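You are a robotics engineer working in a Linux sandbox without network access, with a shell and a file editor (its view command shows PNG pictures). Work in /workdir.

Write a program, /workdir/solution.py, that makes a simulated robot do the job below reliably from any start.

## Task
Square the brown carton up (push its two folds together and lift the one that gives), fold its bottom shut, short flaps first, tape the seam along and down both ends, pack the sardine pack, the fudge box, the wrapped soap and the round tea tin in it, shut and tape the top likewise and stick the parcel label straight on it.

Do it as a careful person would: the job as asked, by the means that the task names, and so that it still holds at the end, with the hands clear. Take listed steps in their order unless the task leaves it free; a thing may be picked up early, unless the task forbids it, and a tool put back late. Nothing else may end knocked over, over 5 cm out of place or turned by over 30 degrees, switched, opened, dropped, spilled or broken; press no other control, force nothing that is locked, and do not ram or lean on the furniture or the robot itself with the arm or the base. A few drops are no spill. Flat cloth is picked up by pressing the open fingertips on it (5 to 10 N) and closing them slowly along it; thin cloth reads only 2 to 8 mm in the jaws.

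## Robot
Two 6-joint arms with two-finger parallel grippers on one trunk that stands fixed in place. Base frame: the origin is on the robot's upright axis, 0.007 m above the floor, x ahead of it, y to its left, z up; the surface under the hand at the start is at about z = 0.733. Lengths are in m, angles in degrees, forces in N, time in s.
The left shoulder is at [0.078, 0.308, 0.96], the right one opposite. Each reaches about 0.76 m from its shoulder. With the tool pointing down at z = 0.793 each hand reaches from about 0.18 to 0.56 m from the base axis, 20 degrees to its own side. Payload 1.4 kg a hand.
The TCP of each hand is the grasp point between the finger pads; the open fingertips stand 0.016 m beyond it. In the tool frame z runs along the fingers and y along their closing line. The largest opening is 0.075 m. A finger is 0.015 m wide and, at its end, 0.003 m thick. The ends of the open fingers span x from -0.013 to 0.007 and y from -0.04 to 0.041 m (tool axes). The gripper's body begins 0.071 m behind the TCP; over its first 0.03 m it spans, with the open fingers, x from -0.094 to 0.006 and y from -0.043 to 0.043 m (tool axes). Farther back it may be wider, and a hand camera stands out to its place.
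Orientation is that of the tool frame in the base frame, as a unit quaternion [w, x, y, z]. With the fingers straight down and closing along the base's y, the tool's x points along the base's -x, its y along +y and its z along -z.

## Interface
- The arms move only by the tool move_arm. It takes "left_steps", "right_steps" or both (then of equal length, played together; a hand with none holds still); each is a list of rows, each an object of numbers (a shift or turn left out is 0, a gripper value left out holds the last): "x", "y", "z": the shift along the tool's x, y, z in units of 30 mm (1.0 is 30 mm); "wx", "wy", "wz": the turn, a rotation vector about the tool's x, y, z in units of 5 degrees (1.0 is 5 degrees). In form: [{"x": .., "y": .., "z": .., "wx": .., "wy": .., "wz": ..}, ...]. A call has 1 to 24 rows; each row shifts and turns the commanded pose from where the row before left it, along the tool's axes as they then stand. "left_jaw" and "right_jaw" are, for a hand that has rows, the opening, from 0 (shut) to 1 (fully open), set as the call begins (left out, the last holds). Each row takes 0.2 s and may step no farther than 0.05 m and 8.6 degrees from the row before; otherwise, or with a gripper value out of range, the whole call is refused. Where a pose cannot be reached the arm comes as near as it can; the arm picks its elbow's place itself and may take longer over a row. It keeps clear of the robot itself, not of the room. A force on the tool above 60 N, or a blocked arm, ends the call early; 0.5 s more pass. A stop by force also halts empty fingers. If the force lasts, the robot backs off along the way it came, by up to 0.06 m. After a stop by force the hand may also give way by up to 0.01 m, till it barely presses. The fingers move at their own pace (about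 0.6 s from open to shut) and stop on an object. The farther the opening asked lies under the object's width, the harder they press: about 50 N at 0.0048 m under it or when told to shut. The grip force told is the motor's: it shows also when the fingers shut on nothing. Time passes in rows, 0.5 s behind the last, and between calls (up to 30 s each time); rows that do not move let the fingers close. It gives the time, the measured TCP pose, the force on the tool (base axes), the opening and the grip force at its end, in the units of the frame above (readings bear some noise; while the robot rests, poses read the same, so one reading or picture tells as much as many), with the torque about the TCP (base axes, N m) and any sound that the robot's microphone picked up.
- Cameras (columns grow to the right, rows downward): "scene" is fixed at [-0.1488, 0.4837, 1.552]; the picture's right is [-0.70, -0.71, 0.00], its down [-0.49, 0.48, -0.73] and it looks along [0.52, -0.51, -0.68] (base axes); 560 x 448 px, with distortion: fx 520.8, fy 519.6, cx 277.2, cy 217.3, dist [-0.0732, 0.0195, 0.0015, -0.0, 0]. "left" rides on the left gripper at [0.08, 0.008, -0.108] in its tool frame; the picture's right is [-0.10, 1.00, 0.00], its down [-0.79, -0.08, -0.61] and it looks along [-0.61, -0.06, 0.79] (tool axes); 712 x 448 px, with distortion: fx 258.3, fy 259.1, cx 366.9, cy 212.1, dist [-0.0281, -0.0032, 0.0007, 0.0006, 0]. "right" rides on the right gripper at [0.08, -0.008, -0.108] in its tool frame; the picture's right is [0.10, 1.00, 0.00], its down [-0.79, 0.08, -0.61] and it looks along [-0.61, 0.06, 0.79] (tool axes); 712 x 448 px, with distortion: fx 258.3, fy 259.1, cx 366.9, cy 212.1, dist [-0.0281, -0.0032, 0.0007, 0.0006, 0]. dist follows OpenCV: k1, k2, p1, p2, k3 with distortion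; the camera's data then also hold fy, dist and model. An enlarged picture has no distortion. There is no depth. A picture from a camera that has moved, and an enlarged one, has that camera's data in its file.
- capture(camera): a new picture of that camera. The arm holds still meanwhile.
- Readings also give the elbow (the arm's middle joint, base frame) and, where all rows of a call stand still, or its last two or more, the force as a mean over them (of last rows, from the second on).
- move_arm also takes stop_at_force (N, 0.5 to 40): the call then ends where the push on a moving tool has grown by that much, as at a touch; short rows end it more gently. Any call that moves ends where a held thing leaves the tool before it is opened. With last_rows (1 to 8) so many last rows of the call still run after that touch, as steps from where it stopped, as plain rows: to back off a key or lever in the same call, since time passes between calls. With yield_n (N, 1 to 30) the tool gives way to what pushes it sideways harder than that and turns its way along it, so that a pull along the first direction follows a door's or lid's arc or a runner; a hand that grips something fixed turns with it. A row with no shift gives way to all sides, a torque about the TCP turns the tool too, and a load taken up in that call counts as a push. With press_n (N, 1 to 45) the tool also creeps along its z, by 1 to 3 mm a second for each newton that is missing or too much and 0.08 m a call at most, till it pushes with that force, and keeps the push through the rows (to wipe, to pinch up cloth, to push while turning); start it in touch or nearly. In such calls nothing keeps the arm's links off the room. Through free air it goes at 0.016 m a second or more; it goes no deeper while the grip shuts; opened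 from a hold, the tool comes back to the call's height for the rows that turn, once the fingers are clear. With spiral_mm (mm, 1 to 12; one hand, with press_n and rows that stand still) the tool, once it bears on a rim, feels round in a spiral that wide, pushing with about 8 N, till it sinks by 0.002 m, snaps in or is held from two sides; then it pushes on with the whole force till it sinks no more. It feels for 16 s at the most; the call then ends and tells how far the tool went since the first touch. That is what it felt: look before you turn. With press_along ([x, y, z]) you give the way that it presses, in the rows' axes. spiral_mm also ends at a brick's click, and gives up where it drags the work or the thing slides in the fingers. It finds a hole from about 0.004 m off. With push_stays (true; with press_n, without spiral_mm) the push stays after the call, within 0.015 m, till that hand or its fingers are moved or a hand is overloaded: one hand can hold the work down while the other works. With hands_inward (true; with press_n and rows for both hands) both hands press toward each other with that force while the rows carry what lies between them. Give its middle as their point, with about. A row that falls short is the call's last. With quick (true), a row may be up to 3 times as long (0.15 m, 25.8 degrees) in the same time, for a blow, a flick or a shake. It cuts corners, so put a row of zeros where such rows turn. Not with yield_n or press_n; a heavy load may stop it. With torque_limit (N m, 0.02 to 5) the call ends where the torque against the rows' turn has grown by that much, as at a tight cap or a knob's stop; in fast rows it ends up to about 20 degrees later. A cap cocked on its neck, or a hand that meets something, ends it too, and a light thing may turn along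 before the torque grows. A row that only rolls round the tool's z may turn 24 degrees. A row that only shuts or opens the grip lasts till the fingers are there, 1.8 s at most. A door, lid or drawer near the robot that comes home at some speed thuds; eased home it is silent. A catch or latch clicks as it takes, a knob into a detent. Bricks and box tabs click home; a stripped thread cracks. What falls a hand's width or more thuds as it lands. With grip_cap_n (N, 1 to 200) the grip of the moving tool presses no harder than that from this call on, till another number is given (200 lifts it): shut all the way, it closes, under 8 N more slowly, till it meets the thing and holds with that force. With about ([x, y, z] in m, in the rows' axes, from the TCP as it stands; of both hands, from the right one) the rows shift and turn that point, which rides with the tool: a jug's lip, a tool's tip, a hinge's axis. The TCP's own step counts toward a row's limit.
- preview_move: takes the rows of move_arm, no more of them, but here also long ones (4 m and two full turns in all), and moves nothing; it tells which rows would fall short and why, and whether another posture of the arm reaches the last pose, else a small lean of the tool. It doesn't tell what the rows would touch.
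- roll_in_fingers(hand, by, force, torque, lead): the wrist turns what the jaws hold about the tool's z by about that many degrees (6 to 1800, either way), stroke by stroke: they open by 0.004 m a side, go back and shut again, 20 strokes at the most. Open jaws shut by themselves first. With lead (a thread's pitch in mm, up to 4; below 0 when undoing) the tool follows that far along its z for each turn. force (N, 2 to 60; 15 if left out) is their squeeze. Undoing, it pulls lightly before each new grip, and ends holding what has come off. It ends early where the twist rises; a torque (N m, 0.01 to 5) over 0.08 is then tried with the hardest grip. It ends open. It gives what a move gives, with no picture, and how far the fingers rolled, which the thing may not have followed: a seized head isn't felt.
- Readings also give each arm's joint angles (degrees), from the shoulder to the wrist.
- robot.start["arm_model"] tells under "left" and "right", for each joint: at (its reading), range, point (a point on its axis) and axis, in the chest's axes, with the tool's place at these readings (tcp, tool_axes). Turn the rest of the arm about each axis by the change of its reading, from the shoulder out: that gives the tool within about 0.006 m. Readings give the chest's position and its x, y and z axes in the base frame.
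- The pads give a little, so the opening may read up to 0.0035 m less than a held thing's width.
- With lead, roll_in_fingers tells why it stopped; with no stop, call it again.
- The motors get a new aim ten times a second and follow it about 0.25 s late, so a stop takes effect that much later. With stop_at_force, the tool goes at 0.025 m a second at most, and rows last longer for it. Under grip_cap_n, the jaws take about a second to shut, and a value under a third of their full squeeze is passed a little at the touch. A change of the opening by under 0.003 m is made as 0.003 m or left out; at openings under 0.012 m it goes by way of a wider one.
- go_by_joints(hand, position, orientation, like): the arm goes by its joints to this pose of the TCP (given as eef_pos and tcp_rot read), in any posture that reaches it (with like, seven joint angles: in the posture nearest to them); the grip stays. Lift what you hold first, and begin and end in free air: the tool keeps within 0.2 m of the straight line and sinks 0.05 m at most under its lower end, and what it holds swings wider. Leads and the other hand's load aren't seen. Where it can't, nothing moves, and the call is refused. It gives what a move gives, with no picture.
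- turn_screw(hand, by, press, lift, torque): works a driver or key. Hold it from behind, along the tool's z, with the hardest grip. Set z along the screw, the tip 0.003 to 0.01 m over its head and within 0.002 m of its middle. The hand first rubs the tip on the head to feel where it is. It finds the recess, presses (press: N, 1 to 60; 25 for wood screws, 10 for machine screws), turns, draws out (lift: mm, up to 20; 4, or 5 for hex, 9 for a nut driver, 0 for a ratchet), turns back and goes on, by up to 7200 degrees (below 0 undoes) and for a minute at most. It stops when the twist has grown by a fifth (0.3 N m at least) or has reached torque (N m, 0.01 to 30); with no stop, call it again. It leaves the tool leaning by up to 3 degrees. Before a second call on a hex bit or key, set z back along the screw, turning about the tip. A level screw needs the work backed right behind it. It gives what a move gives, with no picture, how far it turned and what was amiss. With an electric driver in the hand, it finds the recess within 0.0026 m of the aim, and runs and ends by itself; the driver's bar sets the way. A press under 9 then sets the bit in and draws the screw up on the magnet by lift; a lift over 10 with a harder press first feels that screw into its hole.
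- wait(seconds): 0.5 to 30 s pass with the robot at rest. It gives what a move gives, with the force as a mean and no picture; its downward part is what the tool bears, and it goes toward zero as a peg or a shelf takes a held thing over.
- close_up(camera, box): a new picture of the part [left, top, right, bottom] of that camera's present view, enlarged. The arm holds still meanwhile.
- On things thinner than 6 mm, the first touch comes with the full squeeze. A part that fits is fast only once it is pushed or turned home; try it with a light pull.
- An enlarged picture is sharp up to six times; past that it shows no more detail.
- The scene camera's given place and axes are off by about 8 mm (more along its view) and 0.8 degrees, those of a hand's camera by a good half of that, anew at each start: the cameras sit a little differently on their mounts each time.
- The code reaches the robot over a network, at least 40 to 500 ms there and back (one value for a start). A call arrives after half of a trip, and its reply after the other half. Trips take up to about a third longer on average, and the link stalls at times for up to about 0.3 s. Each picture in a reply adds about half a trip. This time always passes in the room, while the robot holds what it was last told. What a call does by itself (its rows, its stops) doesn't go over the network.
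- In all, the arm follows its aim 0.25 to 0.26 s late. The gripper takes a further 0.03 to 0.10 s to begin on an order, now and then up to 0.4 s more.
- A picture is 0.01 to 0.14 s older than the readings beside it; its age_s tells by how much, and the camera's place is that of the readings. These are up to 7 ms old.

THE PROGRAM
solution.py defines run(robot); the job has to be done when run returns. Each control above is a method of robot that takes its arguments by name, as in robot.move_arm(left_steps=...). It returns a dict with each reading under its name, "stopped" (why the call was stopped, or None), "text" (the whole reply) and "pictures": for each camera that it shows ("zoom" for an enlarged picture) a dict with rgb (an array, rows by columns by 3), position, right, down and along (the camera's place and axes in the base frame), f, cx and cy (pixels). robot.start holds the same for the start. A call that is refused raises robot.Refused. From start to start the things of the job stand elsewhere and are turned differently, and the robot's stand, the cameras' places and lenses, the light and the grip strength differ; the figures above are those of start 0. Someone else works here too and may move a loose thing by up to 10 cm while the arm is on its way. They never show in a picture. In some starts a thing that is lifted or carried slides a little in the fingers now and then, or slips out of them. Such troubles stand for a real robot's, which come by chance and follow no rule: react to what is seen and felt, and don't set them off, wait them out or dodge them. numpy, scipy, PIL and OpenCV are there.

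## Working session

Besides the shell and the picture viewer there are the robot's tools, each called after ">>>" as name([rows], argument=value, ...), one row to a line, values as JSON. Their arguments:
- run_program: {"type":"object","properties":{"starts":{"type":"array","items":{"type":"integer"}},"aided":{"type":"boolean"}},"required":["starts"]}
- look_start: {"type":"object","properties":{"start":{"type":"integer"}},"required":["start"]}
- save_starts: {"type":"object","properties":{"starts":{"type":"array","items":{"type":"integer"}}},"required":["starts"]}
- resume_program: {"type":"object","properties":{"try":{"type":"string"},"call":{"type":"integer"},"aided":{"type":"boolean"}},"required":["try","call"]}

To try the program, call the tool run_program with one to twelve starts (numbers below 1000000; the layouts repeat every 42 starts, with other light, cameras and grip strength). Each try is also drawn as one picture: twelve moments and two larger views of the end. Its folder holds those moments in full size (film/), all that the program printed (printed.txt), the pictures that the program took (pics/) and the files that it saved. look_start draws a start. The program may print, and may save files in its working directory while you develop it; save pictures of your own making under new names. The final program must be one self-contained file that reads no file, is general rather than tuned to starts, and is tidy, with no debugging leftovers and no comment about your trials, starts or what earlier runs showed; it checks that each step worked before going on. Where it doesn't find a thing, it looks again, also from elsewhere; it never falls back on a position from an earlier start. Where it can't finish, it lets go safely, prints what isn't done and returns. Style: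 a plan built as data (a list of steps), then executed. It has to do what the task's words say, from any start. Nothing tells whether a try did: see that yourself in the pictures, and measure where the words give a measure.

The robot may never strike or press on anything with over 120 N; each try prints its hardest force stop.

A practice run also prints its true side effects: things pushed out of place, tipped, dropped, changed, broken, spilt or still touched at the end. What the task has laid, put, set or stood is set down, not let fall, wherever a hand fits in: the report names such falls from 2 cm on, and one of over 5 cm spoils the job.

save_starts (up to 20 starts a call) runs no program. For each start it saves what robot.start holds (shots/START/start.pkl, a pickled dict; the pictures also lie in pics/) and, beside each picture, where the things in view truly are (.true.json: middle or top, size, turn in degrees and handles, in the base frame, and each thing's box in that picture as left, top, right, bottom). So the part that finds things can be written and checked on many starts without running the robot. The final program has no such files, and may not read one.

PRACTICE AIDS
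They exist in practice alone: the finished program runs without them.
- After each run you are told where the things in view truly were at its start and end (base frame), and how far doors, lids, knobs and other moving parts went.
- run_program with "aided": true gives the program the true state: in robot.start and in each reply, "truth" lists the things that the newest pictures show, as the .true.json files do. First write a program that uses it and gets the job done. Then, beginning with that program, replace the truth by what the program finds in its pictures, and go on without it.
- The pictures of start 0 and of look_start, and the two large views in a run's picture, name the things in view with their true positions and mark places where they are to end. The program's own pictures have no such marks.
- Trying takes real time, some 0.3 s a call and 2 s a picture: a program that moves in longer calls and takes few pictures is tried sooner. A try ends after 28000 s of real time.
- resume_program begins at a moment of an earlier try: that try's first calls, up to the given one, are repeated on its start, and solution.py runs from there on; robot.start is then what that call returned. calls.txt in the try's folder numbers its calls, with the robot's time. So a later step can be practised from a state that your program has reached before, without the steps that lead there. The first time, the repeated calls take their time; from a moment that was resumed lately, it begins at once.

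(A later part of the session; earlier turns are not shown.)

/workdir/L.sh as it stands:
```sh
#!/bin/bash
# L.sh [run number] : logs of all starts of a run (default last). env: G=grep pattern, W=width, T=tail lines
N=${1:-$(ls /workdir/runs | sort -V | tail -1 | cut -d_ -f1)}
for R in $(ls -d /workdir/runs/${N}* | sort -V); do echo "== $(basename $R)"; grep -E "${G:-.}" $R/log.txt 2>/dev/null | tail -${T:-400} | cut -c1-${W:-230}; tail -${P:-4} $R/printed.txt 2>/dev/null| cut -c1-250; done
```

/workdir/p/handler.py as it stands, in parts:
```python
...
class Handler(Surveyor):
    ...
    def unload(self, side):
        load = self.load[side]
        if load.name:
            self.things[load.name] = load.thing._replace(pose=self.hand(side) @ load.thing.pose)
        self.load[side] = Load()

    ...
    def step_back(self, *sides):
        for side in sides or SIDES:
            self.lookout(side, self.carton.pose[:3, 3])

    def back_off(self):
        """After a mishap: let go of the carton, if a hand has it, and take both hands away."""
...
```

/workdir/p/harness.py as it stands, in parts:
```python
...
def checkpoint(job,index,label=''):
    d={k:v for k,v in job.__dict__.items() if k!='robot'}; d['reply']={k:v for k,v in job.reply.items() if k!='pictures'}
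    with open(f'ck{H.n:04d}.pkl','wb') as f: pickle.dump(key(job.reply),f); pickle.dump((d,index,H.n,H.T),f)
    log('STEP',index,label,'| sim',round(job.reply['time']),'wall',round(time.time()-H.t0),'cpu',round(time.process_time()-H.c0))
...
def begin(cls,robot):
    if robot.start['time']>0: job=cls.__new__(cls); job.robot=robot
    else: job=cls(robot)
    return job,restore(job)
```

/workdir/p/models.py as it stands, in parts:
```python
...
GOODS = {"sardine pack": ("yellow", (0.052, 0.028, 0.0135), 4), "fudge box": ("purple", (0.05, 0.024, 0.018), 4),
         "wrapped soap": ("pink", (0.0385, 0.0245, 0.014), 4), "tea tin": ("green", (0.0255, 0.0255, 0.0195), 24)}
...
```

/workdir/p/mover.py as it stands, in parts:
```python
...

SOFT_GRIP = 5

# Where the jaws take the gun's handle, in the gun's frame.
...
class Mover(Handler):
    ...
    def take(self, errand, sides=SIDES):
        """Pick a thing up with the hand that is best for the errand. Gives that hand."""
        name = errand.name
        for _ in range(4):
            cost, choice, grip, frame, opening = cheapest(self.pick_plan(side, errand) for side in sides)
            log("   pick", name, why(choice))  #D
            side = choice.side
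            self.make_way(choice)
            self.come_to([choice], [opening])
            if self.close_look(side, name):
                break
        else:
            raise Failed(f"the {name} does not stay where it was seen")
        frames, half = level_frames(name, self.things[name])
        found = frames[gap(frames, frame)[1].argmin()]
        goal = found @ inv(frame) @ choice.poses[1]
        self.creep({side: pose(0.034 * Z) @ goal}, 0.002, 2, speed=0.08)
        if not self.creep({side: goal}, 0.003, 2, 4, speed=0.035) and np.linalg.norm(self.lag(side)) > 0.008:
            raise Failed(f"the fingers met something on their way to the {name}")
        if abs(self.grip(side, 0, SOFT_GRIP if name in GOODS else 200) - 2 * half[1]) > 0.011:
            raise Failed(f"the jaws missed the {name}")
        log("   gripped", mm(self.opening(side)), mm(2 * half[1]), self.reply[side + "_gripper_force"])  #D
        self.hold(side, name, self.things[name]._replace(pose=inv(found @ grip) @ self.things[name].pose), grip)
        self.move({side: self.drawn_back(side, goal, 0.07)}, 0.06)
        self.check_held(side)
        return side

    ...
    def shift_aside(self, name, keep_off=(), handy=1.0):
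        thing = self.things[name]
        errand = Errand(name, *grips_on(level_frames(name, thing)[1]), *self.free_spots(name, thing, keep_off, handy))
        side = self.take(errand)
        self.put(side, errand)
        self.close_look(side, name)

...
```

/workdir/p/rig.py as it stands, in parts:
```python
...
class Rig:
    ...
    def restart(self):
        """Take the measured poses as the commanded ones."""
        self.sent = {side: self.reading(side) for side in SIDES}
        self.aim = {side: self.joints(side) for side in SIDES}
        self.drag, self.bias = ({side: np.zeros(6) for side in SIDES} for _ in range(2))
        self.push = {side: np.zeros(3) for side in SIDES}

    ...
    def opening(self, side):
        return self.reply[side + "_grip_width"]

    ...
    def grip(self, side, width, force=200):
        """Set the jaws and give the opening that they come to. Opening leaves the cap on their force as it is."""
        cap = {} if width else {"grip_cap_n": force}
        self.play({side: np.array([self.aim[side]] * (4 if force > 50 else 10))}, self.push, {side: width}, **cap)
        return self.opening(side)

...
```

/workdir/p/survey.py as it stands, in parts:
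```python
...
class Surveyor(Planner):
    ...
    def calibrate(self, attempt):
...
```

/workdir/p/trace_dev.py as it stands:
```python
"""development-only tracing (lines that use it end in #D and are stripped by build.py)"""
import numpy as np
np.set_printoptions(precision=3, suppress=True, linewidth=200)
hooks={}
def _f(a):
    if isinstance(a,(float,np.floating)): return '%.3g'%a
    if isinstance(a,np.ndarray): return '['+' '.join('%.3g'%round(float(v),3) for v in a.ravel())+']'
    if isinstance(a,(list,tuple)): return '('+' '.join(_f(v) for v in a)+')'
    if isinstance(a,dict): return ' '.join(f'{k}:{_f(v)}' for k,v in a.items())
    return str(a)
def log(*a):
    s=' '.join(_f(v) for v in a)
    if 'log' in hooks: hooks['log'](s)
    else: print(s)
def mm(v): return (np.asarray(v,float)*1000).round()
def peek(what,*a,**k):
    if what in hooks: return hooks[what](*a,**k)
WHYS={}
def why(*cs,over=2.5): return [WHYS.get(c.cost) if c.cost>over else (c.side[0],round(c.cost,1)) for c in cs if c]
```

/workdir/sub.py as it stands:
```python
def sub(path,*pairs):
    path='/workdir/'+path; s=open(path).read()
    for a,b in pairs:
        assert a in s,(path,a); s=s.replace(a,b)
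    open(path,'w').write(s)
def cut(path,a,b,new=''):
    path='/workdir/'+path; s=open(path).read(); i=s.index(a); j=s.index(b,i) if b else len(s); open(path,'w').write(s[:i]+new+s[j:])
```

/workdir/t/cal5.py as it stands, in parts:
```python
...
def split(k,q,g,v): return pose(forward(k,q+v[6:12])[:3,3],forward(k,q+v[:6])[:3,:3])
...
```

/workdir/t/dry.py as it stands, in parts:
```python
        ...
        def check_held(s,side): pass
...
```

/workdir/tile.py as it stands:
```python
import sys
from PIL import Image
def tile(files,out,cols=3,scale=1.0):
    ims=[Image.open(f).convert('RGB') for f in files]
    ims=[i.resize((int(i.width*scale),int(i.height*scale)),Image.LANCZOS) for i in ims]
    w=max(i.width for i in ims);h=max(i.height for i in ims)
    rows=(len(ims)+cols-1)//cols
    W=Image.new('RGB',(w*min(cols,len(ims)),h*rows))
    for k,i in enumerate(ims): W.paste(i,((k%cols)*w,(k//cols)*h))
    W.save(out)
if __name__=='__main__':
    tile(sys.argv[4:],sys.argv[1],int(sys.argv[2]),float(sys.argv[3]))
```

```bash
cd /workdir && cat l.sh pic.py; cat runs/074_start3/printed.txt | cut -c1-250; cat p/harness.py
```

```text
#!/bin/bash
W=${W:-200} /workdir/L.sh $1 | sed 's/ top \[-*0 -*0 -*0 -*0\]//; s/ bot \[-*0 -*0 -*0 -*0\]//; s/ pitch -*0//; s/-0\b\([^.]\)/0\1/g; s/   */ /g'
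# pic.py run cols scale n1 n2 ... : tile shots by call number -> v/a.png
import sys,glob,pickle,numpy as np,cv2
from PIL import Image
R=sorted(glob.glob('/workdir/runs/'+(sys.argv[1] if sys.argv[1]!='-' else '')+'*'))[-1]; cols=int(sys.argv[2]); sc=float(sys.argv[3])
have=sorted(int(f.split('shot')[-1][:-4]) for f in glob.glob(R+'/shot*.pkl')); ns=[]
for a in sys.argv[4:]:
    if ':' in a: lo,hi=map(int,a.split(':')); ns+=[n for n in have if lo<=n<=hi]
    else: ns.append(max(n for n in have if n<=int(a)))
ims=[]
for n in ns:
    im=pickle.load(open(R+'/shot%03d.pkl'%n,'rb'))['pic']['rgb'].copy(); im=cv2.resize(im,(int(im.shape[1]*448*sc/im.shape[0]),int(448*sc)),interpolation=cv2.INTER_AREA); cv2.putText(im,str(n),(5,20),0,.6,(255,255,0),2); ims.append(im)
rows=[np.hstack(ims[i:i+cols]) for i in range(0,len(ims),cols)]; w=max(r.shape[1] for r in rows)
Image.fromarray(np.vstack([np.pad(r,((0,0),(0,w-r.shape[1]),(0,0))) for r in rows])).save('/workdir/v/a.png'); print(ns)
"""development harness: logging, truth comparison, overlays, checkpoints for resume"""
import os,glob,pickle,time,json,traceback
import trace_dev
from models import *
from PIL import Image
TRUE={'tape gun':'blue tape gun','tea tin':'round tea tin','feeder':'parcel label','label':'parcel label','leaflet':'carton leaflet'}
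class H: n=0; T={}; job=None; t0=time.time(); c0=time.process_time(); k=0; pics=True; shots=[]
def write(s):
    with open('log.txt','a') as f: print(H.n,s,file=f)
def note(r):
    for t in r.get('truth',[]): H.T[t['name'].replace('brown carton ','')]=dict(t,n=H.n)
def on_call(rig,name,r):
    H.n+=1; note(r)
    ex=[l[:150] for l in r['text'].split('\n') if l and not l.startswith(('time','stops so far','stopped in','left_','right_','chest','taken','heard')) and 'joints allow' not in l and 'times; it has' not in l]
    if (ex and name!='close_up') or r['stopped']: log('  call',name,r['stopped'],ex)
    for k,p in r.get('pictures',{}).items():
        with open(f'shot{H.n:03d}.pkl','wb') as f: pickle.dump(dict(pic=p,last={a:b for a,b in (r if 'left_eef_pos' in r else rig.reply).items() if a!='pictures'},T=H.T,trim=rig.trim),f)
def true_carton(T=None):
    T=T or H.T; ws=[(T[w+' wall']['n'],T[w+' wall']['now'] if w!='back' else 180-T[w+' wall']['now']) for w in ('left','right','back') if w+' wall' in T]
    if not ws: return None
    form=np.array([max(ws)[1]]+[T.get(f'{w} {e} flap',{'now':0})['now'] for w,e in HINGES[1:]]); A=[];B=[];n=[]
    for k,s in carton_plates(Thing(pose(),form)).items():
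        name='brown carton' if k=='front' else k+' wall' if isinstance(k,str) else f'{k[0]} {k[1]} flap'
        if name in T: A.append(s.pose[:3,3]);B.append(T[name]['centre']);n.append(T[name]['n'])
    m=np.array(n)>=sorted(n)[-3]; A=np.array(A)[m];B=np.array(B)[m]
    R=Rotation.align_vectors(B-B.mean(0),A-A.mean(0))[0].as_matrix()
    return Thing(pose(B.mean(0)-R@A.mean(0),R),form)
def true_thing(name):
    if name=='carton': return true_carton()
    t=H.T.get(TRUE.get(name,name))
    if t is None or name=='leaflet': return None
    T=pose(t['centre'],rot(Z,t['yaw']+90*(name in('feeder','label'))))
    return Thing(T@pose([.1405,-.0495,0]) if name=='tape gun' else T,[t['size'][0]/2/GOODS[name][1][0]] if name in GOODS else [])
def say_carton(c): B=c.pose; return (mm(B[:3,3]-[0,0,H.job.table]),'yaw',round(heading(B[:3,0])),'roll',round(math.degrees(math.atan2(B[2,1],B[2,2]))),'pitch',round(math.degrees(math.asin(B[2,0]))),'c',round(c.form[0]),'top',np.round(c.form[1:5]),'bot',np.round(c.form[5:]))
def truth(tag='',name='carton'):
    t=true_thing(name)
    if t is None: return log('   ',tag) if tag else None
    log('   ',tag,'TRUE',*(say_carton(t) if name=='carton' else (name,mm(t.pose[:3,3]-[0,0,H.job.table]),round(heading(t.pose[:3,0])),'tilt',H.T[TRUE.get(name,name)].get('tilt'))))
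def draw(view,eye,solids):
    img=view.rgb.copy(); img[view.clear<0.5]=img[view.clear<0.5]*[1,1,0.8]+[0,0,35]
    P,o,w,inner=outline(view,eye,solids,TRUNK[:1],0.008)
    for (u,v),i in zip(view.project(P,eye),inner): cv2.circle(img,(int(u*16),int(v*16)),12,(255,255,0) if i else (0,255,0),-1,cv2.LINE_AA,4)
    return img,len(P)
def on_fit(name,views,eyes,solids,score):
    if not H.pics: return
    I=[draw(v,e,solids) for v,e in zip(views,eyes)]
    if len(I)>3: I=sorted(I,key=lambda i:-i[1])[:3]
    h=max(i[0].shape[0] for i in I); img=np.hstack([np.pad(i[0],((0,h-i[0].shape[0]),(0,0),(0,0))) for i in I]); H.k+=1
    cv2.putText(img,f'{H.n} {name} {score:.2f}',(5,25),0,0.8,(255,255,255),2); Image.fromarray(img).save(f'o{H.n:03d}_{H.k:03d}_{name.replace(" ","")}.jpg',quality=90)
def on_seen(job,name,views,seen):
    on_fit(name,views,seen.fit.eyes,shape(name,seen.thing),seen.score); t=true_thing(name); s=seen.thing; e=()
    if t is not None:
        dy=wrap(heading(s.pose[:3,0])-heading(t.pose[:3,0]),180 if name in GOODS else 360)*(name!='tea tin')
        e=('ERR',mm(s.pose[:3,3]-t.pose[:3,3]),round(dy,1),np.round(np.array(s.form)-t.form,2 if name in GOODS else 0))
    log('  seen',name,'%.2f/%.2f'%(seen.score,seen.fit.match),seen.fit.count,*(say_carton(s) if name=='carton' else (mm(s.pose[:3,3]-[0,0,job.table]),round(heading(s.pose[:3,0])))),*e)
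def on_held(name,thing):
    t=H.T.get(TRUE.get(name,name))
    if t is None or H.n-t['n']>3: return ''
    if name!='tape gun': return 'ERR',mm(thing.pose[:3,3]-t['centre'])
    G=thing.pose; e=apply(G,[-.1405,.0495,0])-t['centre']; e2=apply(G,[-.234,.0326,0])-t.get('handles',[[0,0,0]])[0]
    return 'ERR',mm(e),'roller',mm(2.5*e-1.5*e2)
def key(r): return np.r_[r['time'],r['left_joint angles'],r['right_joint angles']]
def checkpoint(job,index,label=''):
    d={k:v for k,v in job.__dict__.items() if k!='robot'}; d['reply']={k:v for k,v in job.reply.items() if k!='pictures'}
    with open(f'ck{H.n:04d}.pkl','wb') as f: pickle.dump(key(job.reply),f); pickle.dump((d,index,H.n,H.T),f)
    log('STEP',index,label,'| sim',round(job.reply['time']),'wall',round(time.time()-H.t0),'cpu',round(time.process_time()-H.c0))
def restore(job):
    H.job=job; trace_dev.hooks.update(log=write,call=on_call,fit=on_fit,seen=on_seen,truth=truth,held=on_held,checkpoint=checkpoint); r=job.robot.start; index=0; name=''
    if r['time']>0:
        fs=sorted(glob.glob('/workdir/runs/*_'+os.getcwd().split('_')[-1]+'/ck????.pkl'))[::-1]
        e=[np.abs(pickle.load(open(f,'rb'))-key(r)).sum() for f in fs]; name=fs[int(np.argmin(e))],min(e)
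        with open(name[0],'rb') as f: pickle.load(f); d,index,H.n,H.T=pickle.load(f)
        job.__dict__.update(dict(dict(shut=set(),packed={}),**d))
    note(r); log('begin',time.strftime('%X'),name); return index
def begin(cls,robot):
    if robot.start['time']>0: job=cls.__new__(cls); job.robot=robot
    else: job=cls(robot)
    return job,restore(job)
```

```bash
cd /workdir && ./l.sh 074; ls runs/074_start3 | head -40; cat runs/074_start3/printed.txt
```

```text
== 074_start3
564 begin 06:54:52 (/workdir/runs/073_start3/ck0564.pkl 5.2)
567 seen carton 0.84/0.84 462 [394 -225 51] yaw 125 roll 0 c 90 top [1 1 0 1] bot [90 90 90 90] ERR [1 1 0] -0.8 [0 0 0 0 -1 0 0 0 0]
570 pack sardine pack 4.94
570 pick sardine pack ((right 3.55 margin 10 lack [0 0.2] q [63 61 -43 66 -8 -71]))
576 seen sardine pack 0.82/0.82 109 [362 131 14] 136 ERR [2 0 2] -0.2 [-0.06]
581 gripped 56 52 9.1
582 call move_arm stopped in row 5 (right hand): the held thing left the tool; the commanded pose is now the measured one ()
582 FAILED pack stopped in row 5 (right hand): the held thing left the tool; the commanded pose is now the measured one
calls.txt
film
film.png
log.txt
o567_001_carton.jpg
o576_002_sardinepack.jpg
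pics
printed.txt
shot565.pkl
shot566.pkl
shot567.pkl
shot568.pkl
shot569.pkl
shot570.pkl
shot575.pkl
shot576.pkl
solution.py
```

```bash
cd /workdir; tail -5 runs/074_start3/calls.txt | cut -c1-400; grep -h "gripped" runs/*/log.txt | awk '{print $3,$4,$5}' | sort | uniq -c | sort -k2n | head -40; ls runs/074_start3/film; python3 tile.py v/a.png 3 0.8 $(ls runs/074_start3/film/* | tail -5 | head -3)
```

```text
578 806.6 s move_arm
579 808.3 s move_arm
580 809.2 s move_arm
581 811.8 s move_arm
582 814.1 s move_arm
      1 22 22 57.6
      1 22 22 57.7
      1 22 22 57.9
      1 22 22 58.2
      2 22 22 58
      1 56 52 9.1
00_576s.png
01_607s.png
02_607s.png
03_639s.png
04_674s.png
05_709s.png
06_709s.png
07_748s.png
08_788s.png
09_792s.png
10_792s.png
11_814s.png
```

View /workdir/v/a.png

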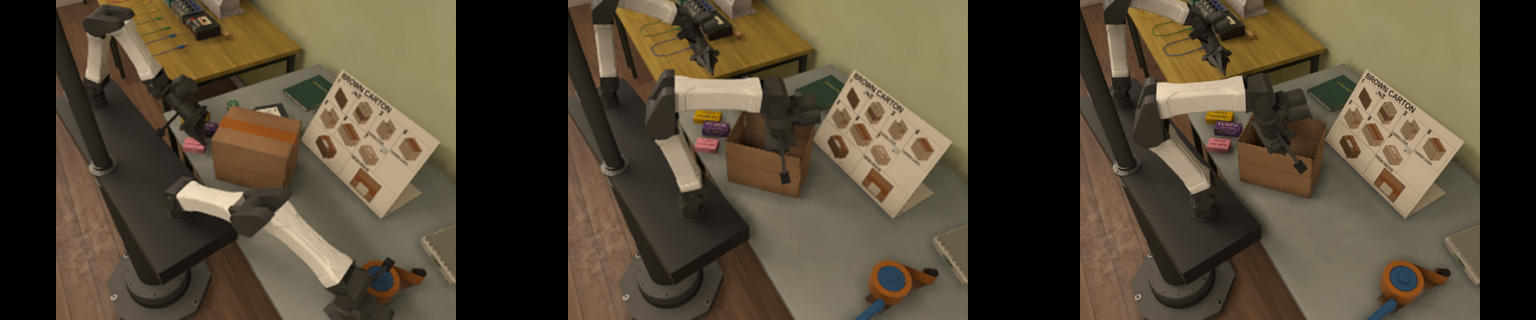

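```bash
cd /workdir && cp solution.py dev_solution.py && python3 - <<'E'
from sub import *
sub('p/mover.py',("SOFT_GRIP = 5\n",'SQUEEZE = {"sardine pack": 16, "fudge box": 5, "wrapped soap": 12, "tea tin": 14, "tape gun": 200}\n'),
("SOFT_GRIP if name in GOODS else 200","SQUEEZE[name]"),('log("   gripped", mm','log("   gripped", name, mm'),
('''        self.check_held(side)
        return side''','''        log("   lifted", mm(self.opening(side)), self.reply[side + "_gripper_force"])  #D
        self.check_held(side)
        return side'''))
E
cat > solution.py <<'E'
import os; os.environ['OPENBLAS_NUM_THREADS']='1'
import sys; sys.path.insert(0,'/workdir/p')
from labeller import *
import harness
def run(robot):
    j,i=harness.begin(Labeller,robot)
    n=int(os.getcwd().split('start')[-1].split('_')[0])
    SQUEEZE['fudge box']={0:4,1:5,2:6,4:8,12:10,13:12}[n]
    j.calibrate(0); harness.checkpoint(j,1,'calibrate')
    for name in GOODS:
        try: j.shift_aside(name,handy=5); j.step_back()
        except Failed as e:
            log('FAILED',name,e); j.restart()
            for s in SIDES: j.unload(s); j.grip(s,OPEN)
            j.back_off()
E
```

```text
(no output)
```

>>> run_program(starts=[0,1,2,4,12,13], aided=true)

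```text
start 0: the program ran to its end; ended at 272 s after 148 calls; force stops 0; side effects: none; picture: runs/075_start0/film.png
truly, at the start (base frame, m): brown carton middle [0.383, -0.198, 0.735], turned -92.0 degrees; sardine pack middle [0.251, 0.129, 0.747], turned -98.0 degrees; brown carton inside top [0.338, -0.196, 0.822], turned -92.0 degrees; fudge box middle [0.261, -0.013, 0.752], turned 67.0 degrees; wrapped soap middle [0.414, 0.101, 0.747], turned -79.0 degrees; round tea tin middle [0.392, 0.005, 0.752], turned -177.0 degrees; parcel label middle [0.513, 0.055, 0.809], turned -103.0 degrees; brown carton back wall middle [0.378, -0.368, 0.745], turned to 178.0 degrees (shut 90.0, open 0.0); brown carton left wall middle [0.384, -0.163, 0.742], turned to 2.0 degrees (shut 90.0, open 0.0); brown carton back top flap middle [0.471, -0.37, 0.745], turned to 0.0 degrees (shut 90.0, open 0.0); brown carton back bottom flap middle [0.284, -0.365, 0.745], turned to 0.0 degrees (shut 90.0, open 0.0); brown carton front top flap middle [0.477, -0.201, 0.735], turned to 0.0 degrees (shut 90.0, open 0.0); brown carton front bottom flap middle [0.289, -0.195, 0.735], turned to 0.0 degrees (shut 90.0, open 0.0); brown carton left top flap middle [0.474, -0.165, 0.742], turned to 0.0 degrees (shut 90.0, open 0.0); brown carton left bottom flap middle [0.294, -0.16, 0.742], turned to 0.0 degrees (shut 90.0, open 0.0); carton leaflet middle [0.652, -0.248, 0.866], turned -84.0 degrees
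truly, at the end (base frame, m): brown carton middle [0.383, -0.198, 0.735], turned -92.0 degrees; sardine pack middle [0.204, 0.15, 0.747], turned -98.0 degrees; brown carton inside top [0.338, -0.196, 0.822], turned -92.0 degrees; fudge box middle [0.3, 0.05, 0.752], turned 90.0 degrees; wrapped soap middle [0.254, -0.025, 0.747], turned -87.0 degrees; round tea tin middle [0.371, -0.028, 0.752], turned 134.0 degrees; parcel label middle [0.513, 0.055, 0.809], turned -103.0 degrees; brown carton back bottom flap middle [0.284, -0.365, 0.745], turned to 0.0 degrees (shut 90.0, open 0.0); brown carton back wall middle [0.378, -0.368, 0.745], turned to 178.0 degrees (shut 90.0, open 0.0); brown carton front bottom flap middle [0.289, -0.195, 0.735], turned to 0.0 degrees (shut 90.0, open 0.0); brown carton back top flap middle [0.471, -0.37, 0.745], turned to 0.0 degrees (shut 90.0, open 0.0); brown carton left bottom flap middle [0.294, -0.16, 0.742], turned to 0.0 degrees (shut 90.0, open 0.0); brown carton left wall middle [0.384, -0.163, 0.742], turned to 2.0 degrees (shut 90.0, open 0.0); label feeder middle [0.538, 0.049, 0.771], turned -103.0 degrees; brown carton front top flap middle [0.477, -0.201, 0.735], turned to 0.0 degrees (shut 90.0, open 0.0); brown carton left top flap middle [0.474, -0.165, 0.742], turned to 0.0 degrees (shut 90.0, open 0.0)
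truly, parts that move: brown carton back wall turns from 90 (shut) to 0 (open) degrees: 178 at the start, 178 to 178 on the way, 178 at the end; brown carton left wall turns from 90 (shut) to 0 (open) degrees: 2 at the start, 2 to 2 on the way, 2 at the end; brown carton back top flap turns from 90 (shut) to 0 (open) degrees: 0 at the start, 0 to 0 on the way, 0 at the end; brown carton back bottom flap turns from 90 (shut) to 0 (open) degrees: 0 at the start, 0 to 0 on the way, 0 at the end; brown carton front top flap turns from 90 (shut) to 0 (open) degrees: 0 at the start, 0 to 0 on the way, 0 at the end; brown carton front bottom flap turns from 90 (shut) to 0 (open) degrees: 0 at the start, 0 to 0 on the way, 0 at the end; brown carton left top flap turns from 90 (shut) to 0 (open) degrees: 0 at the start, 0 to 0 on the way, 0 at the end; brown carton left bottom flap turns from 90 (shut) to 0 (open) degrees: 0 at the start, 0 to 0 on the way, 0 at the end

start 1: the program ran to its end; ended at 308 s after 142 calls; force stops 0; side effects: none; picture: runs/075_start1/film.png
truly, at the start (base frame, m): brown carton middle [0.404, -0.28, 0.744], turned -116.0 degrees; sardine pack middle [0.44, 0.077, 0.756], turned -23.0 degrees; brown carton inside top [0.364, -0.26, 0.83], turned -116.0 degrees; fudge box middle [0.346, 0.187, 0.761], turned 84.0 degrees; wrapped soap middle [0.427, -0.027, 0.756], turned -56.0 degrees; round tea tin middle [0.299, -0.038, 0.761], turned 50.0 degrees; parcel label middle [0.562, 0.005, 0.817], turned -112.0 degrees; brown carton left bottom flap middle [0.339, -0.208, 0.751], turned to 0.0 degrees (shut 90.0, open 0.0); brown carton front bottom flap middle [0.32, -0.238, 0.744], turned to 0.0 degrees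 (shut 90.0, open 0.0); brown carton left wall middle [0.42, -0.248, 0.751], turned to 2.0 degrees (shut 90.0, open 0.0); brown carton left top flap middle [0.5, -0.288, 0.751], turned to 0.0 degrees (shut 90.0, open 0.0); brown carton back bottom flap middle [0.245, -0.391, 0.754], turned to 0.0 degrees (shut 90.0, open 0.0); brown carton front top flap middle [0.488, -0.321, 0.744], turned to 0.0 degrees (shut 90.0, open 0.0); brown carton back wall middle [0.329, -0.432, 0.754], turned to 178.0 degrees (shut 90.0, open 0.0); brown carton back top flap middle [0.413, -0.474, 0.754], turned to 0.0 degrees (shut 90.0, open 0.0); label feeder middle [0.586, -0.005, 0.779], turned -112.0 degrees
truly, at the end (base frame, m): brown carton middle [0.404, -0.28, 0.744], turned -116.0 degrees; sardine pack middle [0.329, 0.049, 0.756], turned -1.0 degrees; brown carton inside top [0.364, -0.26, 0.83], turned -116.0 degrees; fudge box middle [0.434, 0.192, 0.761], turned 80.0 degrees; wrapped soap middle [0.394, -0.054, 0.756], turned -93.0 degrees; round tea tin middle [0.302, -0.054, 0.761], turned 99.0 degrees; parcel label middle [0.562, 0.005, 0.817], turned -112.0 degrees; brown carton back wall middle [0.329, -0.432, 0.754], turned to 178.0 degrees (shut 90.0, open 0.0); brown carton back bottom flap middle [0.245, -0.391, 0.754], turned to 0.0 degrees (shut 90.0, open 0.0); brown carton back top flap middle [0.413, -0.474, 0.754], turned to 0.0 degrees (shut 90.0, open 0.0); brown carton front bottom flap middle [0.32, -0.238, 0.744], turned to 0.0 degrees (shut 90.0, open 0.0); brown carton left bottom flap middle [0.339, -0.208, 0.751], turned to 0.0 degrees (shut 90.0, open 0.0); brown carton left wall middle [0.42, -0.248, 0.751], turned to 2.0 degrees (shut 90.0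, open 0.0); blue tape gun middle [0.295, -0.664, 0.771], turned 5.0 degrees; brown carton front top flap middle [0.488, -0.321, 0.744], turned to 0.0 degrees (shut 90.0, open 0.0); brown carton left top flap middle [0.5, -0.288, 0.751], turned to 0.0 degrees (shut 90.0, open 0.0)
truly, parts that move: brown carton left bottom flap turns from 90 (shut) to 0 (open) degrees: 0 at the start, 0 to 0 on the way, 0 at the end; brown carton front bottom flap turns from 90 (shut) to 0 (open) degrees: 0 at the start, 0 to 0 on the way, 0 at the end; brown carton left wall turns from 90 (shut) to 0 (open) degrees: 2 at the start, 2 to 2 on the way, 2 at the end; brown carton left top flap turns from 90 (shut) to 0 (open) degrees: 0 at the start, 0 to 0 on the way, 0 at the end; brown carton back bottom flap turns from 90 (shut) to 0 (open) degrees: 0 at the start, 0 to 0 on the way, 0 at the end; brown carton front top flap turns from 90 (shut) to 0 (open) degrees: 0 at the start, 0 to 0 on the way, 0 at the end; brown carton back wall turns from 90 (shut) to 0 (open) degrees: 178 at the start, 178 to 178 on the way, 178 at the end; brown carton back top flap turns from 90 (shut) to 0 (open) degrees: 0 at the start, 0 to 0 on the way, 0 at the end

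start 2: the program ran to its end; ended at 261 s after 141 calls; force stops 0; side effects: none; picture: runs/075_start2/film.png
truly, at the start (base frame, m): brown carton middle [0.299, -0.274, 0.742], turned -106.0 degrees; sardine pack middle [0.385, 0.076, 0.753], turned 143.0 degrees; brown carton inside top [0.256, -0.262, 0.829], turned -106.0 degrees; fudge box middle [0.291, -0.024, 0.759], turned -29.0 degrees; wrapped soap middle [0.435, -0.055, 0.754], turned -154.0 degrees; round tea tin middle [0.533, 0.146, 0.761], turned 78.0 degrees; parcel label middle [0.547, -0.093, 0.816], turned -105.0 degrees; brown carton front top flap middle [0.389, -0.3, 0.742], turned to 0.0 degrees (shut 90.0, open 0.0); brown carton left wall middle [0.309, -0.24, 0.749], turned to 2.0 degrees (shut 90.0, open 0.0); brown carton left top flap middle [0.395, -0.265, 0.749], turned to 0.0 degrees (shut 90.0, open 0.0); brown carton back wall middle [0.252, -0.437, 0.752], turned to 178.0 degrees (shut 90.0, open 0.0); brown carton back top flap middle [0.342, -0.463, 0.752], turned to 0.0 degrees (shut 90.0, open 0.0); brown carton front bottom flap middle [0.209, -0.248, 0.742], turned to 0.0 degrees (shut 90.0, open 0.0); brown carton left bottom flap middle [0.222, -0.215, 0.749], turned to 0.0 degrees (shut 90.0, open 0.0); brown carton back bottom flap middle [0.161, -0.411, 0.752], turned to 0.0 degrees (shut 90.0, open 0.0); blue tape gun middle [0.307, -0.659, 0.77], turned -17.0 degrees
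truly, at the end (base frame, m): brown carton middle [0.299, -0.274, 0.742], turned -106.0 degrees; sardine pack middle [0.325, 0.048, 0.753], turned 134.0 degrees; brown carton inside top [0.256, -0.262, 0.829], turned -106.0 degrees; fudge box middle [0.274, -0.057, 0.759], turned -45.0 degrees; wrapped soap middle [0.397, -0.022, 0.754], turned -136.0 degrees; round tea tin middle [0.533, 0.146, 0.761], turned 78.0 degrees; parcel label middle [0.547, -0.093, 0.816], turned -105.0 degrees; brown carton back wall middle [0.252, -0.437, 0.752], turned to 178.0 degrees (shut 90.0, open 0.0); brown carton back bottom flap middle [0.161, -0.411, 0.752], turned to 0.0 degrees (shut 90.0, open 0.0); brown carton front bottom flap middle [0.209, -0.248, 0.742], turned to 0.0 degrees (shut 90.0, open 0.0); brown carton left wall middle [0.309, -0.24, 0.749], turned to 2.0 degrees (shut 90.0, open 0.0); brown carton left bottom flap middle [0.222, -0.215, 0.749], turned to 0.0 degrees (shut 90.0, open 0.0); brown carton back top flap middle [0.342, -0.463, 0.752], turned to 0.0 degrees (shut 90.0, open 0.0); brown carton front top flap middle [0.389, -0.3, 0.742], turned to 0.0 degrees (shut 90.0, open 0.0); brown carton left top flap middle [0.395, -0.265, 0.749], turned to 0.0 degrees (shut 90.0, open 0.0); blue tape gun middle [0.307, -0.659, 0.77], turned -17.0 degrees
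truly, parts that move: brown carton front top flap turns from 90 (shut) to 0 (open) degrees: 0 at the start, 0 to 0 on the way, 0 at the end; brown carton left wall turns from 90 (shut) to 0 (open) degrees: 2 at the start, 2 to 2 on the way, 2 at the end; brown carton left top flap turns from 90 (shut) to 0 (open) degrees: 0 at the start, 0 to 0 on the way, 0 at the end; brown carton back wall turns from 90 (shut) to 0 (open) degrees: 178 at the start, 178 to 178 on the way, 178 at the end; brown carton back top flap turns from 90 (shut) to 0 (open) degrees: 0 at the start, 0 to 0 on the way, 0 at the end; brown carton front bottom flap turns from 90 (shut) to 0 (open) degrees: 0 at the start, 0 to 0 on the way, 0 at the end; brown carton left bottom flap turns from 90 (shut) to 0 (open) degrees: 0 at the start, 0 to 0 on the way, 0 at the end; brown carton back bottom flap turns from 90 (shut) to 0 (open) degrees: 0 at the start, 0 to 0 on the way, 0 at the end

start 4: the program ran to its end; ended at 271 s after 141 calls; force stops 0; side effects: none; picture: runs/075_start4/film.png
truly, at the start (base frame, m): brown carton middle [0.371, -0.158, 0.751], turned -95.0 degrees; sardine pack middle [0.264, 0.197, 0.763], turned -78.0 degrees; brown carton inside top [0.327, -0.154, 0.838], turned -95.0 degrees; fudge box middle [0.458, 0.225, 0.767], turned 163.0 degrees; wrapped soap middle [0.337, 0.0, 0.763], turned 1.0 degrees; round tea tin middle [0.233, 0.04, 0.77], turned -100.0 degrees; parcel label middle [0.519, 0.09, 0.825], turned -95.0 degrees; brown carton left bottom flap middle [0.285, -0.115, 0.758], turned to 0.0 degrees (shut 90.0, open 0.0); brown carton front bottom flap middle [0.278, -0.149, 0.751], turned to 0.0 degrees (shut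 90.0, open 0.0); brown carton left wall middle [0.374, -0.123, 0.758], turned to 2.0 degrees (shut 90.0, open 0.0); brown carton back bottom flap middle [0.262, -0.318, 0.761], turned to 0.0 degrees (shut 90.0, open 0.0); brown carton left top flap middle [0.464, -0.131, 0.758], turned to 0.0 degrees (shut 90.0, open 0.0); brown carton front top flap middle [0.464, -0.166, 0.751], turned to 0.0 degrees (shut 90.0, open 0.0); brown carton back wall middle [0.355, -0.327, 0.761], turned to 178.0 degrees (shut 90.0, open 0.0); brown carton right bottom flap middle [0.263, -0.354, 0.754], turned to -0.0 degrees (shut 90.0, open 0.0); brown carton right wall middle [0.352, -0.362, 0.754], turned to 2.0 degrees (shut 90.0, open 0.0)
truly, at the end (base frame, m): brown carton middle [0.371, -0.158, 0.751], turned -95.0 degrees; sardine pack middle [0.328, 0.076, 0.763], turned 1.0 degrees; brown carton inside top [0.327, -0.154, 0.838], turned -95.0 degrees; fudge box middle [0.272, 0.197, 0.767], turned 91.0 degrees; wrapped soap middle [0.346, 0.003, 0.767], turned -38.0 degrees; round tea tin middle [0.249, 0.025, 0.77], turned 130.0 degrees; parcel label middle [0.519, 0.09, 0.825], turned -95.0 degrees; brown carton back bottom flap middle [0.262, -0.318, 0.761], turned to 0.0 degrees (shut 90.0, open 0.0); brown carton right bottom flap middle [0.263, -0.354, 0.754], turned to -0.0 degrees (shut 90.0, open 0.0); brown carton back wall middle [0.355, -0.327, 0.761], turned to 178.0 degrees (shut 90.0, open 0.0); brown carton right wall middle [0.352, -0.362, 0.754], turned to 2.0 degrees (shut 90.0, open 0.0); brown carton front bottom flap middle [0.278, -0.149, 0.751], turned to 0.0 degrees (shut 90.0, open 0.0); brown carton back top flap middle [0.449, -0.336, 0.761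], turned to 0.0 degrees (shut 90.0, open 0.0); brown carton left bottom flap middle [0.285, -0.115, 0.758], turned to 0.0 degrees (shut 90.0, open 0.0); label feeder middle [0.545, 0.087, 0.787], turned -95.0 degrees; brown carton right top flap middle [0.442, -0.37, 0.754], turned to -0.0 degrees (shut 90.0, open 0.0)
truly, parts that move: brown carton left bottom flap turns from 90 (shut) to 0 (open) degrees: 0 at the start, 0 to 0 on the way, 0 at the end; brown carton front bottom flap turns from 90 (shut) to 0 (open) degrees: 0 at the start, 0 to 0 on the way, 0 at the end; brown carton left wall turns from 90 (shut) to 0 (open) degrees: 2 at the start, 2 to 2 on the way, 2 at the end; brown carton back bottom flap turns from 90 (shut) to 0 (open) degrees: 0 at the start, 0 to 0 on the way, 0 at the end; brown carton left top flap turns from 90 (shut) to 0 (open) degrees: 0 at the start, 0 to 0 on the way, 0 at the end; brown carton front top flap turns from 90 (shut) to 0 (open) degrees: 0 at the start, 0 to 0 on the way, 0 at the end; brown carton back wall turns from 90 (shut) to 0 (open) degrees: 178 at the start, 178 to 178 on the way, 178 at the end; brown carton right bottom flap turns from 90 (shut) to 0 (open) degrees: -0 at the start, -0 to -0 on the way, -0 at the end

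start 12: the program ran to its end; ended at 311 s after 149 calls; force stops 0; side effects: none; picture: runs/075_start12/film.png
truly, at the start (base frame, m): brown carton middle [0.45, -0.292, 0.74], turned -93.0 degrees; sardine pack middle [0.309, 0.103, 0.751], turned 137.0 degrees; brown carton inside top [0.406, -0.29, 0.826], turned -93.0 degrees; fudge box middle [0.313, -0.04, 0.757], turned -48.0 degrees; wrapped soap middle [0.425, 0.195, 0.753], turned 130.0 degrees; round tea tin middle [0.413, 0.091, 0.757], turned -66.0 degrees; parcel label middle [0.573, 0.008, 0.813], turned -104.0 degrees; brown carton left bottom flap middle [0.362, -0.253, 0.747], turned to 0.0 degrees (shut 90.0, open 0.0); brown carton front bottom flap middle [0.357, -0.288, 0.74], turned to 0.0 degrees (shut 90.0, open 0.0); brown carton left wall middle [0.452, -0.257, 0.747], turned to 2.0 degrees (shut 90.0, open 0.0); brown carton back bottom flap middle [0.348, -0.457, 0.749], turned to 0.0 degrees (shut 90.0, open 0.0); brown carton back wall middle [0.442, -0.462, 0.749], turned to 178.0 degrees (shut 90.0, open 0.0); brown carton left top flap middle [0.542, -0.262, 0.747], turned to 0.0 degrees (shut 90.0, open 0.0); brown carton front top flap middle [0.544, -0.297, 0.74], turned to 0.0 degrees (shut 90.0, open 0.0); brown carton back top flap middle [0.535, -0.467, 0.749], turned to 0.0 degrees (shut 90.0, open 0.0)
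truly, at the end (base frame, m): brown carton middle [0.45, -0.292, 0.74], turned -93.0 degrees; sardine pack middle [0.275, 0.074, 0.751], turned 90.0 degrees; brown carton inside top [0.406, -0.29, 0.826], turned -93.0 degrees; fudge box middle [0.322, -0.051, 0.757], turned 0.0 degrees; wrapped soap middle [0.347, 0.031, 0.753], turned -135.0 degrees; round tea tin middle [0.273, -0.126, 0.757], turned 145.0 degrees; parcel label middle [0.573, 0.008, 0.813], turned -104.0 degrees; brown carton back bottom flap middle [0.348, -0.457, 0.749], turned to 0.0 degrees (shut 90.0, open 0.0); brown carton back wall middle [0.442, -0.462, 0.749], turned to 178.0 degrees (shut 90.0, open 0.0); brown carton front bottom flap middle [0.357, -0.288, 0.74], turned to 0.0 degrees (shut 90.0, open 0.0); brown carton left bottom flap middle [0.362, -0.253, 0.747], turned to 0.0 degrees (shut 90.0, open 0.0); brown carton back top flap middle [0.535, -0.467, 0.749], turned to 0.0 degrees (shut 90.0, open 0.0); brown carton left wall middle [0.452, -0.257, 0.747], turned to 2.0 degrees (shut 90.0, open 0.0); label feeder middle [0.598, 0.002, 0.775], turned -104.0 degrees; brown carton front top flap middle [0.544, -0.297, 0.74], turned to 0.0 degrees (shut 90.0, open 0.0); blue tape gun middle [0.455, -0.7, 0.767], turned 23.0 degrees
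truly, parts that move: brown carton left bottom flap turns from 90 (shut) to 0 (open) degrees: 0 at the start, 0 to 0 on the way, 0 at the end; brown carton front bottom flap turns from 90 (shut) to 0 (open) degrees: 0 at the start, 0 to 0 on the way, 0 at the end; brown carton left wall turns from 90 (shut) to 0 (open) degrees: 2 at the start, 2 to 2 on the way, 2 at the end; brown carton back bottom flap turns from 90 (shut) to 0 (open) degrees: 0 at the start, 0 to 0 on the way, 0 at the end; brown carton back wall turns from 90 (shut) to 0 (open) degrees: 178 at the start, 178 to 178 on the way, 178 at the end; brown carton left top flap turns from 90 (shut) to 0 (open) degrees: 0 at the start, 0 to 0 on the way, 0 at the end; brown carton front top flap turns from 90 (shut) to 0 (open) degrees: 0 at the start, 0 to 0 on the way, 0 at the end; brown carton back top flap turns from 90 (shut) to 0 (open) degrees: 0 at the start, 0 to 0 on the way, 0 at the end

start 13: the program ran to its end; ended at 259 s after 152 calls; force stops 0; side effects: none; picture: runs/075_start13/film.png
truly, at the start (base frame, m): brown carton middle [0.499, -0.191, 0.741], turned -110.0 degrees; sardine pack middle [0.428, 0.185, 0.752], turned 80.0 degrees; brown carton inside top [0.457, -0.176, 0.828], turned -110.0 degrees; fudge box middle [0.329, 0.064, 0.757], turned -62.0 degrees; wrapped soap middle [0.54, 0.133, 0.754], turned -97.0 degrees; round tea tin middle [0.453, 0.032, 0.757], turned -163.0 degrees; parcel label middle [0.617, 0.043, 0.814], turned -90.0 degrees; brown carton back bottom flap middle [0.354, -0.319, 0.751], turned to 0.0 degrees (shut 90.0, open 0.0); brown carton front bottom flap middle [0.411, -0.159, 0.741], turned to 0.0 degrees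 (shut 90.0, open 0.0); brown carton left bottom flap middle [0.427, -0.128, 0.748], turned to 0.0 degrees (shut 90.0, open 0.0); brown carton back wall middle [0.442, -0.351, 0.751], turned to 178.0 degrees (shut 90.0, open 0.0); brown carton left wall middle [0.511, -0.158, 0.748], turned to 2.0 degrees (shut 90.0, open 0.0); brown carton back top flap middle [0.53, -0.383, 0.751], turned to 0.0 degrees (shut 90.0, open 0.0); brown carton front top flap middle [0.588, -0.223, 0.741], turned to 0.0 degrees (shut 90.0, open 0.0); brown carton left top flap middle [0.596, -0.189, 0.748], turned to 0.0 degrees (shut 90.0, open 0.0); label feeder middle [0.643, 0.043, 0.777], turned -90.0 degrees
truly, at the end (base frame, m): brown carton middle [0.499, -0.191, 0.741], turned -110.0 degrees; sardine pack middle [0.299, -0.082, 0.752], turned 90.0 degrees; brown carton inside top [0.457, -0.176, 0.828], turned -110.0 degrees; fudge box middle [0.329, 0.051, 0.757], turned 0.0 degrees; wrapped soap middle [0.374, -0.024, 0.754], turned 45.0 degrees; round tea tin middle [0.299, 0.0, 0.757], turned -173.0 degrees; parcel label middle [0.617, 0.043, 0.814], turned -90.0 degrees; brown carton right bottom flap middle [0.345, -0.354, 0.744], turned to -0.0 degrees (shut 90.0, open 0.0); brown carton back bottom flap middle [0.354, -0.319, 0.751], turned to 0.0 degrees (shut 90.0, open 0.0); brown carton back wall middle [0.442, -0.351, 0.751], turned to 178.0 degrees (shut 90.0, open 0.0); brown carton right top flap middle [0.515, -0.415, 0.744], turned to -0.0 degrees (shut 90.0, open 0.0); brown carton back top flap middle [0.53, -0.383, 0.751], turned to 0.0 degrees (shut 90.0, open 0.0); blue tape gun middle [0.439, -0.59, 0.768], turned -21.0 degrees; brown carton front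 bottom flap middle [0.411, -0.159, 0.741], turned to 0.0 degrees (shut 90.0, open 0.0); brown carton left bottom flap middle [0.427, -0.128, 0.748], turned to 0.0 degrees (shut 90.0, open 0.0); brown carton left wall middle [0.511, -0.158, 0.748], turned to 2.0 degrees (shut 90.0, open 0.0)
truly, parts that move: brown carton back bottom flap turns from 90 (shut) to 0 (open) degrees: 0 at the start, 0 to 0 on the way, 0 at the end; brown carton front bottom flap turns from 90 (shut) to 0 (open) degrees: 0 at the start, 0 to 0 on the way, 0 at the end; brown carton left bottom flap turns from 90 (shut) to 0 (open) degrees: 0 at the start, 0 to 0 on the way, 0 at the end; brown carton back wall turns from 90 (shut) to 0 (open) degrees: 178 at the start, 178 to 178 on the way, 178 at the end; brown carton left wall turns from 90 (shut) to 0 (open) degrees: 2 at the start, 2 to 2 on the way, 2 at the end; brown carton back top flap turns from 90 (shut) to 0 (open) degrees: 0 at the start, 0 to 0 on the way, 0 at the end; brown carton front top flap turns from 90 (shut) to 0 (open) degrees: 0 at the start, 0 to 0 on the way, 0 at the end; brown carton left top flap turns from 90 (shut) to 0 (open) degrees: 0 at the start, 0 to 0 on the way, 0 at the end
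```

```bash
cd /workdir && for s in 0 1 2 4 12 13; do echo "== $s"; grep -h "gripped\|lifted\|FAILED\|held\|call " runs/075_start$s/log.txt | sed 's/   */ /g; s/ pack//; s/ box//; s/wrapped //; s/tea //; s/^[0-9]* lifted/L/; s/^[0-9]* held [a-z]*/H/; s/gripped//; s/-0\b/0/g' | cut -c1-110 | paste -sd'|' ; done
```

```text
== 0
58 call move_arm None (left hand out of reach, approached as far as the arm can: row 1 (row 1: the arm would m|58 FAILED sardine a pose was out of reach|76  fudge 45 45 4.3|L 45 3.6|H 0.897 73 [0 1 -1] [0 2 0] (ERR [1 -1 2])|104  soap 47 45 13.3|L 47 13.3|H 0.633 47 [5 0 5] [0 0 -1] (ERR [4 -1 4])|132  tin 52 49 14.4|L 52 14.1|H 0.901 31 [-1 0 -3] [0 2 0] (ERR [1 1 4])
== 1
53  sardine 56 55 14|L 56 14.1|H 0.833 114 [1 1 -2] [0 1 0] (ERR [-1 1 -1])|81 FAILED fudge the jaws missed the fudge box|99  soap 46 46 12.9|L 46 12.8|H 0.856 47 [2 1 0] [0 1 0] (ERR [-1 6 0])|126  tin 50 47 12.7|L 50 12.2|H 0.841 39 [1 -1 0] [0 1 0] (ERR [2 0 2])
== 2
53  sardine 55 54 10.2|L 55 9.9|H 0.844 62 [-1 1 -4] [0 -2 0] (ERR [4 2 7])|81  fudge 50 50 9.1|L 50 8.9|H 0.816 73 [-2 1 2] [0 1 0] (ERR [-1 5 1])|91 call move_arm None (right hand out of reach, approached as far as the arm can: row 1 (row 1: the arm would |91 FAILED fudge a pose was out of reach|108  soap 51 50 11.8|L 51 11.9|H 0.84 78 [2 -1 -1] [0 3 0] (ERR [1 1 -2])|134 FAILED tin the fingers met something on their way to the tea tin
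== 4
55  sardine 54 52 13.8|L 54 13.6|H 0.955 41 [1 0 2] [0 0 0] (ERR [3 3 3])|79  fudge 44 45 6.1|L 44 6.5|H 0.735 58 [2 0 3] [0 -1 0] (ERR [1 0 1])|103  soap 52 49 15.4|L 52 15.5|H 0.739 96 [0 0 5] [-1 2 1] (ERR [1 -4 3])|126  tin 51 49 11.1|L 51 11.9|H 0.881 39 [1 1 -3] [0 2 0] (ERR [-1 -4 7])
== 12
54  sardine 54 52 15.3|L 54 15.2|H 0.824 57 [-2 -1 0] [0 0 0] (ERR [1 1 1])|82  fudge 49 49 7.7|L 49 7.5|H 0.854 101 [0 -1 0] [0 0 0] (ERR [2 3 3])|108  soap 50 50 13.6|L 50 13.4|H 0.85 55 [-4 0 1] [0 2 0] (ERR [3 -1 0])|133  tin 49 46 11.4|L 49 10.8|H 0.866 34 [0 0 -1] [0 1 0] (ERR [2 -1 4])
== 13
55  sardine 57 56 12.8|L 57 12|H 0.932 88 [-1 -1 1] [0 -1 0] (ERR [1 2 1])|84  fudge 45 45 15.5|L 45 15.2|H 0.866 52 [-1 0 -1] [0 1 0] (ERR [-1 -1 4])|109  soap 50 50 15.8|L 50 16.3|H 0.76 53 [0 0 0] [0 0 0] (ERR [1 -1 2])|135  tin 46 44 13.5|L 46 13.6|H 0.799 31 [3 0 -3] [0 2 0] (ERR [1 1 7])
```

```bash
cd /workdir && f(){ awk -v a=$2 -v b=$3 '$1>=a && $1<=b' runs/075_start$1/log.txt | grep -v "STEP\|  down" | sed 's/   */ /g' | cut -c1-260; echo; }; f 0 46 58; f 1 70 82; f 2 81 92; f 2 122 135; f 4 95 120; grep -h "down" runs/075_start4/log.txt | head -8
```

```text
50 seen sardine pack 0.88/0.88 109 [203 149 13] 83 ERR [-1 -1 2] 0.6 [-0.03]
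50 pick sardine pack ((left 7.99 margin 20 lack [0.4 1.1] q [-19 -5 59 38 -37 76]))
57 seen sardine pack 0.83/0.89 71 [203 149 13] 82 ERR [-1 -1 2] 0.1 [-0.04]
58 call move_arm None (left hand out of reach, approached as far as the arm can: row 1 (row 1: the arm would meet the robot's body; short by 0.016 m and 0.0 degrees))
58 FAILED sardine pack a pose was out of reach

70 pick fudge box ((l 0.1))
76 seen fudge box 0.82/0.82 73 [345 187 18] 84 ERR [-1 -0 -3] 0.3 [-0.02]
81 FAILED fudge box the jaws missed the fudge box

81 gripped fudge box 50 50 9.1
82 lifted 50 8.9
85 held fudge box 0.816 73 [-2 1 2] [-0 1 0] (ERR [-1 5 1])
85 put fudge box ((r 0)) [275 -50 760]
91 call move_arm None (right hand out of reach, approached as far as the arm can: row 1 (row 1: the arm would meet the robot's body; short by 0.004 m and 1.0 degrees))
91 FAILED fudge box a pose was out of reach

123 seen wrapped soap 0.87/0.87 128 [397 -22 8] 44 ERR [-0 0 -5] 0.3 [-0.01]
125 pick tea tin ((l 0.1))
130 seen tea tin 0.63/0.67 67 [531 148 19] 33 ERR [-2 2 -0] -0 [-0.05]
134 FAILED tea tin the fingers met something on their way to the tea tin

95 pick wrapped soap ((l 2))
100 seen wrapped soap 0.87/0.87 125 [337 -3 12] 1 ERR [-0 -3 2] -0.4 [-0.03]
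103 gripped wrapped soap 52 49 15.4
104 lifted 52 15.5
107 held wrapped soap 0.739 96 [0 0 5] [-1 2 1] (ERR [1 -4 3])
107 put wrapped soap ((l 0)) [350 0 767]
116 seen wrapped soap 0.85/0.85 106 [349 2 16] -39 ERR [3 -1 2] -0.7 [-0.02]
118 pick tea tin ((l 0))

63      down 16 [1 0 5] [0 0 4]
64      down 0 [1 -1 0] [0 -0 -0]
87      down 16 [-0 -0 1] [-0 0 3]
88      down 0 [2 -0 3] [-0 1 4]
110      down 16 [3 -0 -1] [1 -0 -1]
111      down 0 [3 -2 -1] [1 -0 -3]
133      down 16 [2 -1 2] [0 0 1]
134      down 0 [0 -0 -3] [0 -0 -4]
```

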